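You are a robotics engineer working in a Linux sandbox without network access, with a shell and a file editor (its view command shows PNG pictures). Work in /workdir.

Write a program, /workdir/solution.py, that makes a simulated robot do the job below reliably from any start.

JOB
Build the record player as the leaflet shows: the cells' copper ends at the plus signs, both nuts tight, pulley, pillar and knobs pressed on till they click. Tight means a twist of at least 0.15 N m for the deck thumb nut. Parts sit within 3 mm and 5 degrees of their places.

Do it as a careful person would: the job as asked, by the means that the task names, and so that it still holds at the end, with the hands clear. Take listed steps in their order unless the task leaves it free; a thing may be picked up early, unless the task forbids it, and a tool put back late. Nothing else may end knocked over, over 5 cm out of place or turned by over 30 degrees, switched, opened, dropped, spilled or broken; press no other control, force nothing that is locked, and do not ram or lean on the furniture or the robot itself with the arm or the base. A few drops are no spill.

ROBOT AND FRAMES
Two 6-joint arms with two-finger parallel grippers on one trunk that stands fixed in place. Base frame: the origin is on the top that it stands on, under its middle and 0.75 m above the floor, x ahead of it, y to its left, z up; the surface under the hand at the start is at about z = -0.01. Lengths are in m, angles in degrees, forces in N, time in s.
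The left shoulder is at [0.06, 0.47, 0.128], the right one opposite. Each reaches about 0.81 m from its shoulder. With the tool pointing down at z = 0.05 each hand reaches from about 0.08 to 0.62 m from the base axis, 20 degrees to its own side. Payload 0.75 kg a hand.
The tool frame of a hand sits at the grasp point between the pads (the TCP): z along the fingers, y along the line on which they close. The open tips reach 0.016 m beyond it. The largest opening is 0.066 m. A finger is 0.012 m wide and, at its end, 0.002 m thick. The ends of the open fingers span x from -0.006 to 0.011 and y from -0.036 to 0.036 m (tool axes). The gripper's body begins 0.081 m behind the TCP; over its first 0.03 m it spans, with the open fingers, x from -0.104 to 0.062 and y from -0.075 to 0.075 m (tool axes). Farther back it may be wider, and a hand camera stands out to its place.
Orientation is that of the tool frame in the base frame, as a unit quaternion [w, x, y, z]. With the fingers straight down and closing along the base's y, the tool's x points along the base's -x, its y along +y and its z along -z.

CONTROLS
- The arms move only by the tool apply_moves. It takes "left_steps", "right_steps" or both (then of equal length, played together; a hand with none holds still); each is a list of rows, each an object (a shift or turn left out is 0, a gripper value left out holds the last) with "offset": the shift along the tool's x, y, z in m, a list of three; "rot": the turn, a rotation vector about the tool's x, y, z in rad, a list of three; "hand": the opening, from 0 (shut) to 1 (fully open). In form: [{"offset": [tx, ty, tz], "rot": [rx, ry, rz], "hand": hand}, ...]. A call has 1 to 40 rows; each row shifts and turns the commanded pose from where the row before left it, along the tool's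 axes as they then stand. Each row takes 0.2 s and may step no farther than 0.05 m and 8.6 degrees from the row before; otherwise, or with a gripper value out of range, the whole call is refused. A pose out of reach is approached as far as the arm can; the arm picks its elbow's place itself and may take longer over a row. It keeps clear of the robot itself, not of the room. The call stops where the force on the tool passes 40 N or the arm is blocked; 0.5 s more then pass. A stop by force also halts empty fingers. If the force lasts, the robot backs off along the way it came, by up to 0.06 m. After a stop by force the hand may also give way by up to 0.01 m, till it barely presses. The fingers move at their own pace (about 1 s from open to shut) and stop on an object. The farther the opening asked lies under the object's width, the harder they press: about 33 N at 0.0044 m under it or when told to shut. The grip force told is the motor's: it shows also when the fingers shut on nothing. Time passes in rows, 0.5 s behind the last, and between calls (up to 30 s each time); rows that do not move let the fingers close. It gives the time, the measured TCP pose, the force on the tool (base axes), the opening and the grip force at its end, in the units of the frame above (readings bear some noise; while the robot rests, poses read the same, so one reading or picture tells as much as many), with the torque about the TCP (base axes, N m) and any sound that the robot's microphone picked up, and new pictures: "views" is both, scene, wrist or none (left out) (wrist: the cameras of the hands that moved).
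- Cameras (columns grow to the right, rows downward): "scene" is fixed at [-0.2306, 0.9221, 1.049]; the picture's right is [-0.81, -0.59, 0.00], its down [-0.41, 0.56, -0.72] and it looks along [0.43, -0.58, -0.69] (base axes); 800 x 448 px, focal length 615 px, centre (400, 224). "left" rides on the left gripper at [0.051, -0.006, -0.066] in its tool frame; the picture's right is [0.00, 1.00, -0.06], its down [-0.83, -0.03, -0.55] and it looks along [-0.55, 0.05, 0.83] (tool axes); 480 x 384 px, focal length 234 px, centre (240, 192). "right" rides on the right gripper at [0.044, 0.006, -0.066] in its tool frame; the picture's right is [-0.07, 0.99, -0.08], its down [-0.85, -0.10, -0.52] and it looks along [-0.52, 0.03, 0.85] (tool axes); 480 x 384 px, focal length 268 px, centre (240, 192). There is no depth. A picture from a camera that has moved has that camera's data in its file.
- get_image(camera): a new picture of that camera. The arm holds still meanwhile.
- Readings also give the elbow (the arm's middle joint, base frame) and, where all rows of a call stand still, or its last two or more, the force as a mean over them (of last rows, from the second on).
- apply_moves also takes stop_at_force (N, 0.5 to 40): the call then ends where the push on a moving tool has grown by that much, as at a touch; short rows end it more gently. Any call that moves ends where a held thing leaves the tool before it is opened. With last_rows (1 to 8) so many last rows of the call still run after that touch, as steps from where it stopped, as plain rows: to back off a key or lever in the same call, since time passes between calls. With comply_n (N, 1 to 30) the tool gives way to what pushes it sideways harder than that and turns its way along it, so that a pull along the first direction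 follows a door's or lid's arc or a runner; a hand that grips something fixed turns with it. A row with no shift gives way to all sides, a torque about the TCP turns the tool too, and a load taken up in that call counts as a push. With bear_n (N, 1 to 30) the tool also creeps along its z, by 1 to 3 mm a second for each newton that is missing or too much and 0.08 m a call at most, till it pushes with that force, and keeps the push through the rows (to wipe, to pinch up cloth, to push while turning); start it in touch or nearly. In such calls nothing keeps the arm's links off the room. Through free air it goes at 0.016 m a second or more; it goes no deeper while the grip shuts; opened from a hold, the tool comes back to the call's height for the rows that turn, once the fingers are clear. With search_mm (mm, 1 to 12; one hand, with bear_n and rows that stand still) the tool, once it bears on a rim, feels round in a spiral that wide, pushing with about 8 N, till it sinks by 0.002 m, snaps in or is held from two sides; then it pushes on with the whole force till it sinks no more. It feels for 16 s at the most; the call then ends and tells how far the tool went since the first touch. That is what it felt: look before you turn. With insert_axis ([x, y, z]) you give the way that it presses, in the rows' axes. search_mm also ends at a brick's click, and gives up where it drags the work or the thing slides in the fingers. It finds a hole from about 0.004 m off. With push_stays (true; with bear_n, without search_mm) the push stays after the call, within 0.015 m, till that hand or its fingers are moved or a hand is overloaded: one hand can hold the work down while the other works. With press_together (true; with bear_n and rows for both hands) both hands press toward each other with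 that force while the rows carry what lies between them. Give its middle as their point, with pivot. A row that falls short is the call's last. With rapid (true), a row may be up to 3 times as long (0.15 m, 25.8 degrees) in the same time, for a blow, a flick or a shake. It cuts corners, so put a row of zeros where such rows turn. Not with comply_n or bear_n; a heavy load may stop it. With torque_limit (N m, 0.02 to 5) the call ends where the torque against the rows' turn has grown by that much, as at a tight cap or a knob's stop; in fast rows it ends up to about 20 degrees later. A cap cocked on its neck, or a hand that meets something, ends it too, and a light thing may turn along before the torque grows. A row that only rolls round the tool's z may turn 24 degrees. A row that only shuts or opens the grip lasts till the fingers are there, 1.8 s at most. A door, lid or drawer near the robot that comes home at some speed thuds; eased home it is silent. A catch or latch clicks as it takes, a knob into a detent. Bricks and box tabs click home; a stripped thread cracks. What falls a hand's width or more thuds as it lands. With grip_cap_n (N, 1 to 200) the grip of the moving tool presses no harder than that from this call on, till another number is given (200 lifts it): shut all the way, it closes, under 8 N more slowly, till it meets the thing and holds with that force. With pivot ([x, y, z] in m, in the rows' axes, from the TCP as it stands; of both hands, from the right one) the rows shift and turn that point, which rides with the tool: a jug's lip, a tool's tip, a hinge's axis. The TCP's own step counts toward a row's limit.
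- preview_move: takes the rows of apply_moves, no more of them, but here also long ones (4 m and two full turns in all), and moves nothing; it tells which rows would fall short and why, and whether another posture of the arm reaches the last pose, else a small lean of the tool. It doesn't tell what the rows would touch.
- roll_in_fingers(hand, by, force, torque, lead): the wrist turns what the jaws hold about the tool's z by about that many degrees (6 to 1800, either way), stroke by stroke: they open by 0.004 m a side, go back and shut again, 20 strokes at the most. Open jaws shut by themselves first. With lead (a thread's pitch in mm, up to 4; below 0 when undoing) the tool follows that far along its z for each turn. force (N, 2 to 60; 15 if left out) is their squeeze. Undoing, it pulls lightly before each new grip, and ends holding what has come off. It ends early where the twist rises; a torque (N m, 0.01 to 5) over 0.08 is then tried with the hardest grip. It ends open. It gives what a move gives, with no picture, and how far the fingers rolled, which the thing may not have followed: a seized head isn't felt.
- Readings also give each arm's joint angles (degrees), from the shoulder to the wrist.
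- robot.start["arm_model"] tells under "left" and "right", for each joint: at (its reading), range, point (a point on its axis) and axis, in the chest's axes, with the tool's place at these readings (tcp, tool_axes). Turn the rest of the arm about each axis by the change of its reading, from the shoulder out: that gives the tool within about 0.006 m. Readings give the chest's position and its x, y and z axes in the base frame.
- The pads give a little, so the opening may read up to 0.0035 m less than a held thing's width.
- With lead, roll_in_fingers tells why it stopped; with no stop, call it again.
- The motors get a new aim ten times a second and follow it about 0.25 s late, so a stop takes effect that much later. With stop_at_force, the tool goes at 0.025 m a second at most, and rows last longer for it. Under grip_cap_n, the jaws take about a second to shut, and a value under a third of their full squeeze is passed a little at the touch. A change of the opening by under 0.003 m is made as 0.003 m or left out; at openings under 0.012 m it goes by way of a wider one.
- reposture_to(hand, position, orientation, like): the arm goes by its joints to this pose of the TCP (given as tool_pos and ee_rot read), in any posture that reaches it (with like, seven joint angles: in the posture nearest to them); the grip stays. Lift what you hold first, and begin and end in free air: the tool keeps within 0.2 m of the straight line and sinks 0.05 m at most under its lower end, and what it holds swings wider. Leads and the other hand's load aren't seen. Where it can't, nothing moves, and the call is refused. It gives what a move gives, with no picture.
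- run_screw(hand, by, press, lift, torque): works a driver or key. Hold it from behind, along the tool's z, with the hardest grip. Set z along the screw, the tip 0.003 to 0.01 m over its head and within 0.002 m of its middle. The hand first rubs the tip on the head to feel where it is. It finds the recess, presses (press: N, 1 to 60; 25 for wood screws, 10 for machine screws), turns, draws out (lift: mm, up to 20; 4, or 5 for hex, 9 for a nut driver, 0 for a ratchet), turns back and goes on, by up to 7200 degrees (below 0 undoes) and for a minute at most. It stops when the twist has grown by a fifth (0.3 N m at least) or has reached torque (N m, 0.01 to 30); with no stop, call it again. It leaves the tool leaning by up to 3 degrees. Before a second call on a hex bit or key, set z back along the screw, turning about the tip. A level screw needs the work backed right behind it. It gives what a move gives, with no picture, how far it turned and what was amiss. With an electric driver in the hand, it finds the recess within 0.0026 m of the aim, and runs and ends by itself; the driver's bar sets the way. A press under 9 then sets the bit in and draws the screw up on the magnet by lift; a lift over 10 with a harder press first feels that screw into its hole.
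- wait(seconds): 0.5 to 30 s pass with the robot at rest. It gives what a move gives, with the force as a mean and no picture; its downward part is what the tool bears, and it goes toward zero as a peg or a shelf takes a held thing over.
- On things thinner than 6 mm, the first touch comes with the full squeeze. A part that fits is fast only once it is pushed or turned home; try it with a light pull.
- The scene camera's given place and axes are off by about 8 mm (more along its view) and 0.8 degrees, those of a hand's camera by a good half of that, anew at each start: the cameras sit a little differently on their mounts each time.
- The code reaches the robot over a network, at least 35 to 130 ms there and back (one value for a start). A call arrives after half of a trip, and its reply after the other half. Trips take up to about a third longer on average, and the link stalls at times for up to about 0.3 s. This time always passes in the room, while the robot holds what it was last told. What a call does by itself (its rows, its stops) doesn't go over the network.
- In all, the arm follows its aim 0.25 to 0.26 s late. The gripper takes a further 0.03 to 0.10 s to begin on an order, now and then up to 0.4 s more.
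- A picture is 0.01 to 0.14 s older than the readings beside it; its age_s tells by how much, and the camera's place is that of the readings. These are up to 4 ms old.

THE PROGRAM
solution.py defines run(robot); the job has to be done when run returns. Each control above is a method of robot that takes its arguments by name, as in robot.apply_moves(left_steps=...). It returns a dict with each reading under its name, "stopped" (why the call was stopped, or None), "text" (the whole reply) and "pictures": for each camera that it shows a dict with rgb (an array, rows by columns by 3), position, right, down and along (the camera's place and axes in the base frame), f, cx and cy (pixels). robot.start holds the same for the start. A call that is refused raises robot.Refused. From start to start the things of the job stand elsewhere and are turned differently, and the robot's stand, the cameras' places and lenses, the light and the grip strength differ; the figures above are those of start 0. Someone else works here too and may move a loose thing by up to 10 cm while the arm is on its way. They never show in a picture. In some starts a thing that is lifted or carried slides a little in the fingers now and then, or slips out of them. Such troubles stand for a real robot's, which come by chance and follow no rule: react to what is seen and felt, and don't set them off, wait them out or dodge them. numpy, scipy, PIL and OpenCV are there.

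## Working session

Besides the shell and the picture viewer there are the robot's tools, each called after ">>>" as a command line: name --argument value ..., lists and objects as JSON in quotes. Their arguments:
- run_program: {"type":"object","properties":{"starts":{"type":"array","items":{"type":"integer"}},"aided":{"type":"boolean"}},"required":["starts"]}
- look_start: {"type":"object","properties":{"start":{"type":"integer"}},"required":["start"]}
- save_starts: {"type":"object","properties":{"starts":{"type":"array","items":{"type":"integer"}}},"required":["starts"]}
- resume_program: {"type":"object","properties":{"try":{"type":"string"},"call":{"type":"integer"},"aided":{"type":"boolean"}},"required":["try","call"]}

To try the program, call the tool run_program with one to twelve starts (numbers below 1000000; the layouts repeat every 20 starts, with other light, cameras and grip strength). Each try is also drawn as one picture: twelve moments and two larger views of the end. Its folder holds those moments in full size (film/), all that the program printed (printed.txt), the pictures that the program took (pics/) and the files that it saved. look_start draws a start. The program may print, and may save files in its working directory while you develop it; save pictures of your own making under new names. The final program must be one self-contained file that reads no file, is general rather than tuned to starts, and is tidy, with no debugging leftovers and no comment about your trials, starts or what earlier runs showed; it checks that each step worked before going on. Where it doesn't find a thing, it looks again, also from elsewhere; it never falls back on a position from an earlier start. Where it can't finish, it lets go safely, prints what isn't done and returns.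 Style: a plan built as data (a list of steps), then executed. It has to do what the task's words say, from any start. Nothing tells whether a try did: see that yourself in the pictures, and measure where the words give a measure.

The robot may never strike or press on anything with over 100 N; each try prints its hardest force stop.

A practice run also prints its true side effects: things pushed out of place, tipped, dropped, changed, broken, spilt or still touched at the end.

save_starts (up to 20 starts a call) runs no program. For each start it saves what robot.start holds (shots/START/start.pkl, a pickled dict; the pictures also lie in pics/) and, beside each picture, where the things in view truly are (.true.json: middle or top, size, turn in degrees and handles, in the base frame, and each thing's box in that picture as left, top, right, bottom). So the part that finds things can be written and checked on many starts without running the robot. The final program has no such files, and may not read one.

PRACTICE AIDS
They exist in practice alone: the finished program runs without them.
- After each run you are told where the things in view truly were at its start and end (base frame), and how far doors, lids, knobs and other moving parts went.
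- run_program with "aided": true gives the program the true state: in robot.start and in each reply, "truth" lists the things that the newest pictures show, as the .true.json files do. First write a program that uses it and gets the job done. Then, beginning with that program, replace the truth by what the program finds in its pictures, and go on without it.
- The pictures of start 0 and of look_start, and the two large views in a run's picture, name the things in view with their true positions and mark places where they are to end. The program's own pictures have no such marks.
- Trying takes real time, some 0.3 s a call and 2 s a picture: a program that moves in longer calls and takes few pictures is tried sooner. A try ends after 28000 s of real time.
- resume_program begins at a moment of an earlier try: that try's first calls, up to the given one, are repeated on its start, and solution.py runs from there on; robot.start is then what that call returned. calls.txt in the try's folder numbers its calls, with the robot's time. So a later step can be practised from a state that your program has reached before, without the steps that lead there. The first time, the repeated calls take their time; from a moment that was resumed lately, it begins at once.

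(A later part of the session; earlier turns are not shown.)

```bash
cd /workdir && cat src/40_arm.py
```

```text
# ---------------------------------------------------------------------------
# The arms: kinematics, sag and friction, and moves
# ---------------------------------------------------------------------------

UPPER_ARM, UPPER_BEND, FOREARM, WRIST_TO_TCP = 0.30586, 0.19596, 0.3, 0.19977
LONGEST_REACH = 0.593       # with a straighter elbow the readings stray from the truth
JOINT_LOW = np.radians([-170, -100, 30, -120, 12, -171])
JOINT_HIGH = np.radians([170, 67, 156, 120, 123, 171])
STIFFNESS = np.array([70.0, 360, 340, 70, 70, 10])          # N m / rad
FRICTION = np.radians([0.24, 0.2, 0.3, 0.06, 0.07, 0.3])    # the lag of each unloaded joint
FRICTION_PER_LOAD = np.radians([0, 0.06, 0.06, 0, 0, 0])
WIGGLE = 0.65 * DEG         # a roll that makes the motors take up steps too small to be followed alone
ROW_GRAIN = np.repeat((0.1 * MM, 0.01 * DEG), 3)        # to which the robot rounds a row's shift and turn
TOUCH, FIRM, HARD = 7.0, 30.0, 37.0     # pushes as read (N), of which the joints' friction takes about 3
FULL_OPENING = 0.066
FINGERTIP = 15.9 * MM       # along the tool's z
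PAD_MIDDLE, PAD_HALF = 3.7 * MM, 5.1 * MM       # along the tool's x
BETWEEN_PADS = np.array([PAD_MIDDLE, 0, FINGERTIP - 3 * MM])
DOWN = np.diag([-1.0, 1, -1])


def about(axis, angles):
    """Rotations about a coordinate axis, for an array of angles."""
    i, j = (axis + 1) % 3, (axis + 2) % 3
    out = np.zeros(np.shape(angles) + (3, 3))
    out[..., axis, axis] = 1
    out[..., i, i] = out[..., j, j] = np.cos(angles)
    out[..., j, i] = np.sin(angles)
    out[..., i, j] = -out[..., j, i]
    return out


def leaning(yaw, lean=0.0):
    """Tool axes with the fingers down, the camera looking along yaw and the tips swung that way by lean."""
    return about(2, yaw) @ about(1, -np.asarray(lean)) @ DOWN


class Chain:
    """The nominal kinematics of one arm; joints and poses may come in batches."""

    def __init__(self, shoulder):
        self.shoulder = np.array(shoulder, float)

    def links(self, joints):
        """A point on each joint's axis, the axes, and the tool's pose."""
        q = np.moveaxis(joints, -1, 0)
        waist = about(2, q[0])
        elbow = self.shoulder + UPPER_ARM * (waist @ about(1, q[1] + UPPER_BEND))[..., 2]
        forearm = waist @ about(1, q[1] + q[2]) @ about(2, q[3])
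        wrist = elbow + FOREARM * forearm[..., 2]
        tool = np.zeros(q.shape[1:] + (4, 4)) + np.eye(4)
        tool[..., :3, :3] = forearm @ about(1, q[4]) @ about(2, q[5])
        tool[..., :3, 3] = wrist + WRIST_TO_TCP * tool[..., :3, 2]
        shoulder = self.shoulder + 0 * elbow
        axes = waist[..., 2], waist[..., 1], waist[..., 1], forearm[..., 2], forearm[..., 1], tool[..., :3, 2]
        return np.stack([shoulder, shoulder, elbow, wrist, wrist, wrist], -2), np.stack(axes, -2), tool

    def tool(self, joints):
        return self.links(joints)[2]

    def jacobian(self, joints):
        points, axes, tool = self.links(joints)
        return np.c_[np.cross(axes, tool[:3, 3] - points), axes].T

    def gravity(self, joints, load=0.0):
        """The torque of the arm's own weight and of a load (kg) on each joint."""
        points, axes, tool = self.links(joints)
        shoulder, _, elbow, wrist = points[:4]
        torque = np.zeros(6)
        for kilos, centre, carried_by in ((0.8, shoulder + 0.68 * (elbow - shoulder), 2),
                                          (0.74, elbow + 0.63 * (wrist - elbow), 3),
                                          (0.8, wrist + tool[:3, :3] @ (-0.012, 0, 0.085), 5), (load, tool[:3, 3], 5)):
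            torque[:carried_by] += dot(np.cross(centre - points, -9.81 * kilos * EZ), axes)[:carried_by]
        return torque

    def joints(self, tool):
        """Joint angles for a tool pose; out of reach, the elbow comes out straighter than its limit."""
        x, y, z = np.moveaxis(tool[..., :3, 3] - WRIST_TO_TCP * tool[..., :3, 2] - self.shoulder, -1, 0)
        cosine = (x * x + y * y + z * z - UPPER_ARM ** 2 - FOREARM ** 2) / (2 * UPPER_ARM * FOREARM)
        bend = np.arccos(np.clip(cosine, -1, 1))
        lift = np.arctan2(np.hypot(x, y), z) - np.arctan2(FOREARM * np.sin(bend), UPPER_ARM + FOREARM * np.cos(bend))
        waist = np.arctan2(y, x)
        rest = np.swapaxes(about(2, waist) @ about(1, lift + bend), -1, -2) @ tool[..., :3, :3]
        return np.stack([waist, lift - UPPER_BEND, bend + UPPER_BEND,
                         np.arctan2(rest[..., 1, 2], rest[..., 0, 2]), np.arccos(np.clip(rest[..., 2, 2], -1, 1)),
                         np.arctan2(rest[..., 2, 1], -rest[..., 2, 0])], -1)


class Trouble(Exception):
    """A step did not go as planned; it may be tried again."""


class Resisted(Trouble):
    """A move was stopped by force or torque."""


class Arm:
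    """One arm. Joint angles are the motors' readings; poses are true ones, as far as the arm is calibrated."""

    def __init__(self, robot, name):
        self.robot, self.name = robot, name
        model = robot.start["arm_model"][name]
        self.chain = Chain(np.add(model["point"][1], (0, 0, robot.start["chest position"][2])))
        self.side = np.sign(self.chain.shoulder[1])
        self.zero_error = np.zeros(6)       # true joint angles minus their readings
        self.stand_error = self.wrist_error = np.eye(4)
        self.lag = np.zeros((2, 6))         # what the friction model misses, going down and going up
        self.held = self.hold = self.grip = None    # the part in the fingers, by what, and its pose in the tool frame
        self.clicks, self.pops = 0, []      # how often something clicked home, and where something popped loose
        self.setbacks = []                  # joint angles at which the present step went wrong
        self.refusals = 0                   # how often the robot has kept the hand off its own body
        self.read(robot.start)
        self.guess_aim()
        shot = robot.start["pictures"][name]
        axes = Rotation.from_matrix(np.transpose([shot["right"], shot["down"], shot["along"]])).as_matrix()
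        self.mount = inverse(self.tool) @ pose(shot["position"], axes)      # the camera in the tool frame

    def call(self, control, **arguments):
        """Use one of the robot's controls, and note what it heard and met."""
        try:
            reply = getattr(self.robot, control)(**arguments)
        except self.robot.Refused as refusal:
            raise Trouble(f"{control} was refused: {refusal}") from None
        heard = " ".join(line for line in reply["text"].splitlines() if line.startswith("heard"))
        self.clicks += "snap" in heard or "click" in heard
        self.pops += [self.tool[:3, 3]] * ("pop" in heard)
        self.refusals += "robot's body" in reply["text"]
        return reply

    def keep_link(self):
        """Ask something that moves nothing, so that the link does not lie idle through a long computation."""
        self.call("preview_move", **{self.name + "_steps": [{}]})

    def read(self, reply):
        """Take in a reply; the finely given tool place sharpens the rounded joint angles."""
        value = {key[len(self.name) + 1:]: item for key, item in reply.items() if key.startswith(self.name + "_")}
        self.posture = value["joint angles"]
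        rough = np.radians(np.delete(self.posture, 2)) * np.where((1, 0, 0, 1, 0, 1), -self.side, 1)
        tool = self.chain.tool(rough)
        rows = np.vstack([self.chain.jacobian(rough)[:3] / (0.08 * MM), np.eye(6) / (0.03 * DEG)])
        miss = np.r_[(value["tool_pos"] - tool[:3, 3]) / (0.08 * MM), np.zeros(6)]
        self.joints = rough + np.linalg.lstsq(rows, miss, rcond=None)[0]
        self.force = np.array(value.get("mean force", value["ft_force"]), float)
        self.torque = np.array(value["ft_torque"], float)
        self.opening, self.squeeze = value["grip_width"], value["grip_force"]

    @property
    def tool(self):
        return self.tool_at(self.joints)

    @property
    def twist(self):
        """The torque with which the wrist turns clockwise."""
        return -self.torque @ self.tool[:3, 2]

    def tool_at(self, joints):
        return self.stand_error @ self.chain.tool(joints + self.zero_error) @ self.wrist_error

    def joints_for(self, tool):
        return self.chain.joints(inverse(self.stand_error) @ tool @ inverse(self.wrist_error)) - self.zero_error

    def reaches(self, tool):
        joints = self.joints_for(tool)
        return ((joints > JOINT_LOW) & (joints < JOINT_HIGH)).all(-1)

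    def sag(self, joints):
        return self.chain.gravity(joints, self.held.kind.kilos if self.held else 0.0) / STIFFNESS

    def friction(self, joints):
        return FRICTION + FRICTION_PER_LOAD * abs(self.chain.gravity(joints))

    def lead(self, joints, way):
        """How far the aim must lie from these joint angles for each joint to arrive going that way."""
        return way * self.friction(joints) + abs(way) * np.where(way > 0, self.lag[1], self.lag[0]) - self.sag(joints)

    def row_to(self, tool):
        """The row that takes the commanded pose to this one; what rounding leaves over goes into the next row."""
        step = np.rint(to_twist(inverse(self.command) @ tool) / ROW_GRAIN) * ROW_GRAIN
        self.command = self.command @ from_twist(step)
        return {"offset": step[:3].tolist(), "rot": step[3:].tolist()}

    def send(self, aims, opening=None, rest=0, **options):
        """Lead the motors' aim through these joint angles, one row each unless a step is too long for that."""
        rows, widest = [], (24 if options.get("rapid") else 8) * DEG
        for aim in aims:
            step = to_twist(inverse(self.command) @ self.chain.tool(aim))
            count = int(max(norm(step[:3]) / 0.045, norm(step[3:]) / widest, abs(aim - self.aim).max() / 0.5)) + 1
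            rows += [self.row_to(tool) for tool in self.chain.tool(np.linspace(self.aim, aim, count + 1)[1:])]
            self.aim = np.array(aim)
        rows += [{} for _ in range(max(rest, not rows))]
        if opening is not None:
            rows[len(aims) // 3]["hand"] = float(np.clip(opening / FULL_OPENING, 0, 1))
        for first in range(0, len(rows), 40):
            reply = self.call("apply_moves", **{self.name + "_steps": rows[first:first + 40]}, **options)
            self.read(reply)
            if reply["stopped"] or "out of reach" in reply["text"]:
                self.guess_aim()
                reason = reply["stopped"] or f"out of the {self.name} arm's reach"
                raise (Resisted if "force" in reason or "torque" in reason else Trouble)(reason)

    def guess_aim(self):
        """At the start and after a stop, the motors aim to hold the arm about where it is."""
        self.aim, self.sure_of_aim = self.joints - self.sag(self.joints), False
        self.command = self.chain.tool(self.aim)

    def confirm_aim(self):
        """Rows are relative, so an aim that is in doubt is set anew; the hand must be in free air."""
        if not self.sure_of_aim:
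            quaternion = np.roll(Rotation.from_matrix(self.command[:3, :3]).as_quat(), 1)
            self.read(self.call("reposture_to", hand=self.name, position=self.command[:3, 3].tolist(),
                                orientation=quaternion.tolist(), like=list(self.posture)))
            self.sure_of_aim = True

    def aims_along(self, path):
        """Aims that lie ahead of these joint angles by the sag and the friction; and each joint's last run."""
        aims, before, run = [], self.joints, np.zeros(6)
        slack = 0.7 * self.friction(before)
        idle = np.clip(self.aim - before + self.sag(before), -slack, slack)
        for joints in path:
            step = (joints - before) * (abs(joints - before) > 0.025 * DEG)
            run, before = np.where(step * run < 0, 0, run) + step, before + step
            aims.append(joints + self.lead(joints, np.sign(run)) + idle * (run == 0))
        return np.array(aims), run

    def follow(self, path, **options):
        """Move through free air along joint angles, and learn from where the arm comes to rest."""
        aims, run = self.aims_along(path)
        self.send(aims, **options)
        miss = np.clip(path[-1] - self.joints, -0.5 * DEG, 0.5 * DEG)
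        self.lag[(run > 0).astype(int), range(6)] += 0.4 * miss * (abs(run) > 0.3 * DEG) * self.sure_of_aim
        self.lag = np.clip(self.lag, -0.6 * DEG, 0.6 * DEG)

    def nudge(self, aims, push=0.0):
        """Three small steps of the aim, with a downward push on top."""
        bend = -push * self.chain.jacobian(self.joints + self.zero_error)[2] / STIFFNESS
        self.send(aims + bend + np.outer((WIGGLE, -WIGGLE, 0), np.eye(6)[5]))

    def relax(self):
        """Take the pull off the joints."""
        self.send([self.joints - self.sag(self.joints) + self.lag.mean(0)])

    def creep(self, tool, push=0.0):
        """Make for a pose close by, which something may bar."""
        goal = np.clip(self.joints_for(tool), JOINT_LOW, JOINT_HIGH)
        self.nudge(self.aims_along(self.joints + np.outer((0.4, 0.8, 1.0), goal - self.joints))[0], push)

    def settle(self, tool, tolerance):
        """Creep through free air till the tool is at the pose, or stands on something."""
        beyond = np.zeros(3)
        for _ in range(6):
            self.creep(shifted(tool, beyond))
            miss = (tool - self.tool)[:3, 3]
            if norm(miss / tolerance) < 1 or self.force[2] > 2 * TOUCH:
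                break
            beyond += 0.5 * miss

    def lower(self, goal, limit=TOUCH):
        """Creep down to the goal's height, yielding to the sides, unless the push reaches the limit or it clicks.

        Returns the distance that is left.
        """
        push, left, heard, stalled = 0.0, (self.tool - goal)[2, 3], self.clicks, False
        while left > 0 and self.clicks == heard:
            if stalled:
                more = np.clip(min(0.8 * (limit - self.force[2]), self.force[2]), 2.5, 7)
                self.nudge(self.aim, more)
                push += more
            else:
                push = max(push - 3, 0)
                self.creep(pose(self.tool[:3, 3] - 2.5 * MM * EZ, goal[:3, :3]), push)
            before, left = left, (self.tool - goal)[2, 3]
            stalled = before - left < 0.8 * MM
            if stalled and (self.force[2] > limit or push >= 1.5 * limit):
                break
        return left

    def glide(self, goal, way, push=0.0):
        """Go that way along the line to the goal, uncorrected so that no joint turns back, unless the tool is held up.

        Returns the distance that is left.
        """
        left = (goal - self.tool)[:3, 3] @ way
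        marks = np.linspace(left, 0, 1 + max(round(left / (2.5 * MM)), 0))
        for start, end in zip(marks, marks[1:]):
            path = self.joints_for(np.array([shifted(goal, -mark * way) for mark in np.linspace(start, end, 4)]))
            self.nudge([joints + self.lead(joints, np.sign(path[-1] - path[0])) for joints in path[1:]], push)
            left = (goal - self.tool)[:3, 3] @ way
            if left - end > 4 * MM:
                break
        return left

    def go(self, stations, pace=1.0, **options):
        """Move through joint angles at an even pace, easing in and out."""
        corners = [self.joints] + list(stations)
        fine = np.vstack([np.linspace(a, b, 12) for a, b in zip(corners, corners[1:])])
        tools = self.chain.tool(fine)
        turns = Rotation.from_matrix(np.swapaxes(tools[:-1, :3, :3], 1, 2) @ tools[1:, :3, :3]).magnitude()
        shifts = np.diff(tools[:, :3, 3], axis=0) * (1, 1, 2)
        length = np.r_[0, np.cumsum(np.maximum(norm(shifts) / 0.04, turns / (7 * DEG)) + 1e-9)] / pace
        speed = np.r_[0.4, np.ones(int(length[-1])), 0.6, 0.25, 0.08] if length[-1] > 0.1 else np.array([0.7, 0.3])
        marks = np.cumsum(speed) / speed.sum() * length[-1]
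        self.follow(np.transpose([np.interp(marks, length, column) for column in fine.T]), **options)

    def slide(self, tool, **options):
        """Move in a straight line to a tool pose."""
        step = to_twist(inverse(self.tool) @ tool)
        shares = np.linspace(0, 1, 2 + int(norm(step[:3]) / 0.01))[1:]
        stations = [self.joints_for(self.tool @ from_twist(share * step)) for share in shares]
        self.go(np.clip(stations, JOINT_LOW, JOINT_HIGH), **options)

    def fingers(self, opening):
        self.send([], opening=opening, rest=2)

    def shut_on(self, width):
        """Shut the fingers; tells whether they hold something of this width."""
        self.send([], opening=0.0, rest=2)
        if self.opening > width:
            self.send([], rest=3)
        return -4.5 * MM < self.opening - width < 2 * MM

    def picture(self):
        return HandView(self, self.call("get_image", camera=self.name)["pictures"][self.name])


class HandView(View):
    """A hand camera's picture, with the arm's readings at that moment."""

    def __init__(self, arm, shot):
        super().__init__(shot["rgb"], shot["f"], (shot["cx"], shot["cy"]), arm.mount)
        self.arm, self.joints, self.opening = arm, arm.joints, arm.opening
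        self.place()

    def place(self):
        """Apply the arm's present calibration, and mask the fingers."""
        self.pose = self.arm.mount
        self.free = np.ones_like(self.free)
        for side, beam in itertools.product((1, -1), FINGER_BEAMS):
            corners = np.array([(x, side * (self.opening / 2 / MM + y), z)
                                for z, *edges, thick in beam for x in edges for y in (0, thick)]) * MM
            cv2.fillConvexPoly(self.free, cv2.convexHull(np.rint(self.project(corners)).astype(np.int32)), 0)
        self.free = cv2.erode(self.free, np.ones((5, 5)), borderValue=0)
        self.tool = self.arm.tool_at(self.joints)
        self.pose = self.tool @ self.arm.mount


# Cross-sections of a finger's beams and bridge: z, from x, to x, thickness (mm, tool axes).
FINGER_BEAMS = (((15.9, -1.5, 8.8, 0.9), (-5.3, -4.9, 4.7, 8), (-35, -9.6, 0, 16.5), (-62, -15, -5, 19)),
                ((15.9, -1.5, 8.8, 0.9), (-5.3, 4.7, 14.1, 7.5), (-38, 13.5, 22.5, 17.5)),
                ((-38, 13.5, 22.5, 17.5), (-47, 20, 31, 20), (-60, 20, 31, 20)),
                ((-55, -14, 30, 20), (-70, -14, 24, 20)))
```

```bash
cd /workdir && python3 dev/show.py 3 500 038/106:173:counter+ 038/106:173:tone+ 038/106:173:- 038/106:211:counter+ 038/106:211:tone+ 038/106:211:- && grep -n -A75 'STEP 14' runs/038_start106/out.txt | sed -n '9,75p' | cut -d- -f2- | tr -s ' ' | tr '\n' ';'
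```

```text
 sight deck 0.70 [-0.1 0.2 0.4]; sight tone arm 0.47 [0.2 0.1 -0.1]; c [4.7 1.1 1.1] 0 -3; c [7.4 0.9 0.9] 0 -3; c [4.4 1.1 -0.8] 0 1; c [1.1 0.6 -0.8] 0 1; c [-1.0 -0.2 -1.0] 0 -0; c [-1.2 -0.2 -0.7] 0 -1; TEXT heard: pop; c [-3.1 -1.4 -0.4] 0 0; c [-3.9 -2.6 0.3] 0 -0; c [-2.5 -1.3 1.4] 0 -1; c [-0.9 -0.4 1.5] 0 -2; c [1.5 0.8 0.9] 0 -2; c [5.0 0.3 1.4] 0 -3; c [6.7 1.1 2.1] 0 -2; c [4.8 0.3 -0.2] 0 1; c [1.7 0.3 -0.5] 0 1; c [-0.6 -0.5 -0.3] 0 -0; c [-2.7 -0.5 -0.1] 0 0; c [-3.5 -1.5 0.6] 0 0; c [-4.2 -2.7 1.4] 0 -3; c [-4.9 -3.4 2.2] 0 0; c [-2.9 -0.5 1.7] 0 -3; c [-0.3 0.2 2.7] 0 -1; c [2.0 -0.1 2.6] 0 -2; c [3.8 0.1 2.2] 0 -3; c [6.3 1.0 2.1] 0 -2; c [3.4 1.4 -0.1] 0 2; c [1.8 0.1 -0.5] 0 1; c [-1.5 -0.4 -0.6] 0 -1; c [-2.7 -2.0 0.3] 0 -2; c [-2.8 -2.1 0.4] 0 -0; c [-3.7 -3.3 1.5] 0 0; c [-1.7 -0.4 2.5] 0 -3; c [0.3 -0.0 2.4] 0 -1; c [3.8 0.1 2.8] 0 -1; c [6.6 1.0 3.1] 0 -2; c [3.1 0.3 0.5] 0 -1; c [0.4 1.2 0.3] 0 1; c [-2.1 0.8 0.6] 0 1; c [-2.7 -0.4 1.5] 0 -0; c [-3.8 -1.4 2.3] 0 -0; c [-3.9 -2.0 2.8] 0 -1; c [-2.0 -1.0 2.1] 0 -1; c [2.3 0.7 3.0] 0 2; c [3.1 -0.0 2.8] 0 -3; c [6.6 0.3 2.7] 0 -2; c [4.4 0.1 0.4] 0 0; c [1.5 0.6 0.2] 0 1; c [-0.6 -0.6 0.6] 0 1; c [-2.9 -1.7 0.5] 0 -2; c [-3.3 -2.1 1.1] 0 -0; c [-3.9 -3.4 2.0] 0 0; c [-1.9 -1.5 3.1] 0 -3; c [-0.7 -0.8 3.3] 0 -2; c [2.6 -0.5 3.4] 0 1; c [4.6 0.7 2.7] 0 -4; c [6.9 1.4 2.5] 0 -0; c [3.7 -0.3 0.7] 0 1; c [1.0 0.0 0.2] 0 2; c [-1.5 -1.2 1.1] 0 1; c [-2.7 -2.0 1.6] 0 1; c [-3.3 -2.5 1.9] 0 0; c [-3.8 -3.6 2.4] 0 -2; c [-2.3 -2.2 3.0] 0 -2; c [-0.7 -0.6 3.0] 0 -2;
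```

View /workdir/tmp/a.png

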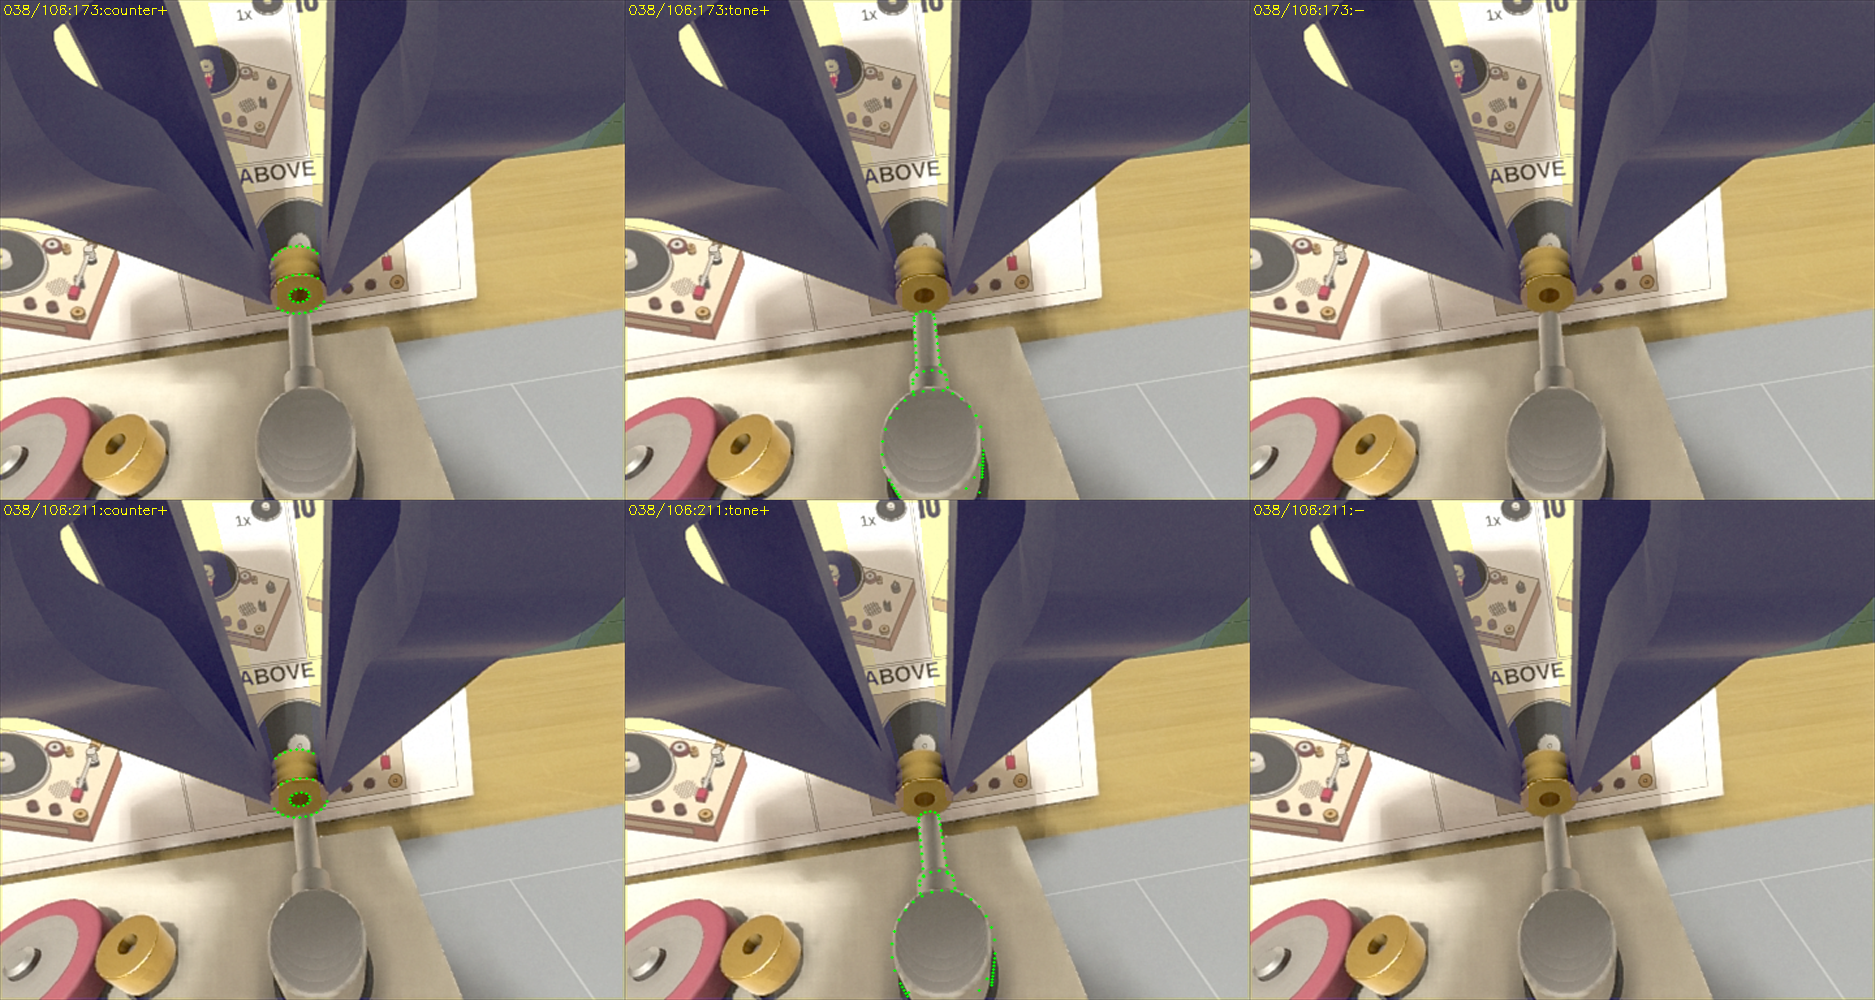

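```bash
cd /workdir && for f in runs/03[4-8]_start*/out.txt; do awk -v f=$f 'BEGIN{on=0} /^STEP 14/{on=1} on&&/heard: pop/{s=s" POP"} on&&/IN pecks/{s=s" ["$0"]"} END{gsub(/ +/," ",s); print substr(f,6,13), s}' $f; done | cut -c1-200
```

```text
034_start60/o 
034_start62/o  [ IN pecks 1 at [-10.5 0.3 0.4] lean 14]
034_start65/o  [ IN pecks 2 at [-10.2 -0.6 0.5] lean 16]
034_start66/o 
034_start67/o  [ IN pecks 2 at [-9.9 -2.0 -0.1] lean 32]
034_start68/o  [ IN pecks 1 at [-10.6 -1.8 0.5] lean 10]
034_start70/o  [ IN pecks 1 at [-10.9 -1.4 -0.1] lean 18]
034_start72/o  [ IN pecks 1 at [-10.8 0.1 -0.1] lean 9]
034_start73/o  [ IN pecks 1 at [-9.6 -2.2 0.0] lean 14]
034_start74/o  [ IN pecks 1 at [-9.8 2.6 0.6] lean 6]
035_start80/o  [ IN pecks 1 at [-11.1 0.0 -1.9] lean 36]
035_start81/o  [ IN pecks 1 at [-10.0 1.6 -0.3] lean 2]
035_start82/o  [ IN pecks 1 at [-10.0 0.1 -0.5] lean 14]
035_start83/o  [ IN pecks 1 at [-11.3 -2.4 -0.6] lean 50]
035_start84/o  [ IN pecks 1 at [-9.5 0.1 0.3] lean 12]
035_start85/o  [ IN pecks 1 at [-10.9 -1.4 -0.1] lean 14]
035_start87/o  [ IN pecks 1 at [-8.5 -2.7 -0.4] lean 32]
035_start88/o  [ IN pecks 1 at [-10.1 -1.7 -0.3] lean 9]
035_start89/o  [ IN pecks 1 at [-9.6 3.2 0.1] lean 3]
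036_start90/o  [ IN pecks 1 at [-10.0 -1.5 -0.0] lean 19]
036_start91/o  [ IN pecks 4 at [-9.5 1.1 0.2] lean 14]
036_start92/o  [ IN pecks 2 at [-9.3 -0.0 0.6] lean 9]
036_start93/o  [ IN pecks 1 at [-9.4 -2.0 1.0] lean 9]
036_start94/o  [ IN pecks 1 at [-10.5 3.6 -0.7] lean 3]
036_start95/o  [ IN pecks 2 at [-10.0 -0.7 0.7] lean 15]
036_start96/o  [ IN pecks 1 at [-10.6 2.4 -0.5] lean 5]
036_start97/o 
036_start98/o  [ IN pecks 3 at [10.4 1.4 0.9] lean 1]
036_start99/o  [ IN pecks 1 at [-10.2 0.6 0.1] lean 14]
037_start110/  [ IN pecks 2 at [-10.9 -1.4 0.1] lean 18]
037_start111/  [ IN pecks 1 at [-10.3 0.9 1.3] lean 14]
037_start112/  [ IN pecks 1 at [-10.0 0.4 0.6] lean 10]
037_start113/  [ IN pecks 1 at [-10.9 -2.4 0.3] lean 9]
037_start114/  [ IN pecks 2 at [-9.9 1.9 -0.1] lean 6]
037_start115/  [ IN pecks 2 at [-10.5 0.2 -0.9] lean 14]
037_start116/  [ IN pecks 2 at [-10.3 2.3 -1.2] lean 6]
037_start117/  [ IN pecks 1 at [-10.2 -1.4 -0.7] lean 15]
037_start118/ 
037_start119/  [ IN pecks 1 at [-11.1 1.0 0.0] lean 14]
038_start100/  [ IN pecks 1 at [-10.4 -0.6 -0.5] lean 35]
038_start101/  [ IN pecks 1 at [-9.3 2.1 0.2] lean 2]
038_start102/  [ IN pecks 2 at [-8.4 -0.3 0.8] lean 14]
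038_start103/  [ IN pecks 1 at [-10.9 -0.7 -0.3] lean 46]
038_start104/  [ IN pecks 3 at [-9.6 0.7 1.1] lean 11]
038_start105/  [ IN pecks 1 at [-10.7 -1.4 0.5] lean 16]
038_start106/  POP [ NOT IN pecks 8 at [-4.0 -3.2 3.2] lean 15] [ NOT IN pecks 8 at [-3.3 -3.8 2.5] lean 15] [ NOT IN pecks 8 at [-4.2 -0.1 1.5] lean 15] POP [ NOT IN pecks 8 at [-4.0 -2.2 1.6] lean 1
038_start107/  [ IN pecks 1 at [-10.8 -1.4 0.0] lean 24]
038_start109/  [ IN pecks 1 at [-9.5 3.1 0.3] lean 1]
038_start138/  [ IN pecks 1 at [9.3 2.9 -0.1] lean 6]
```

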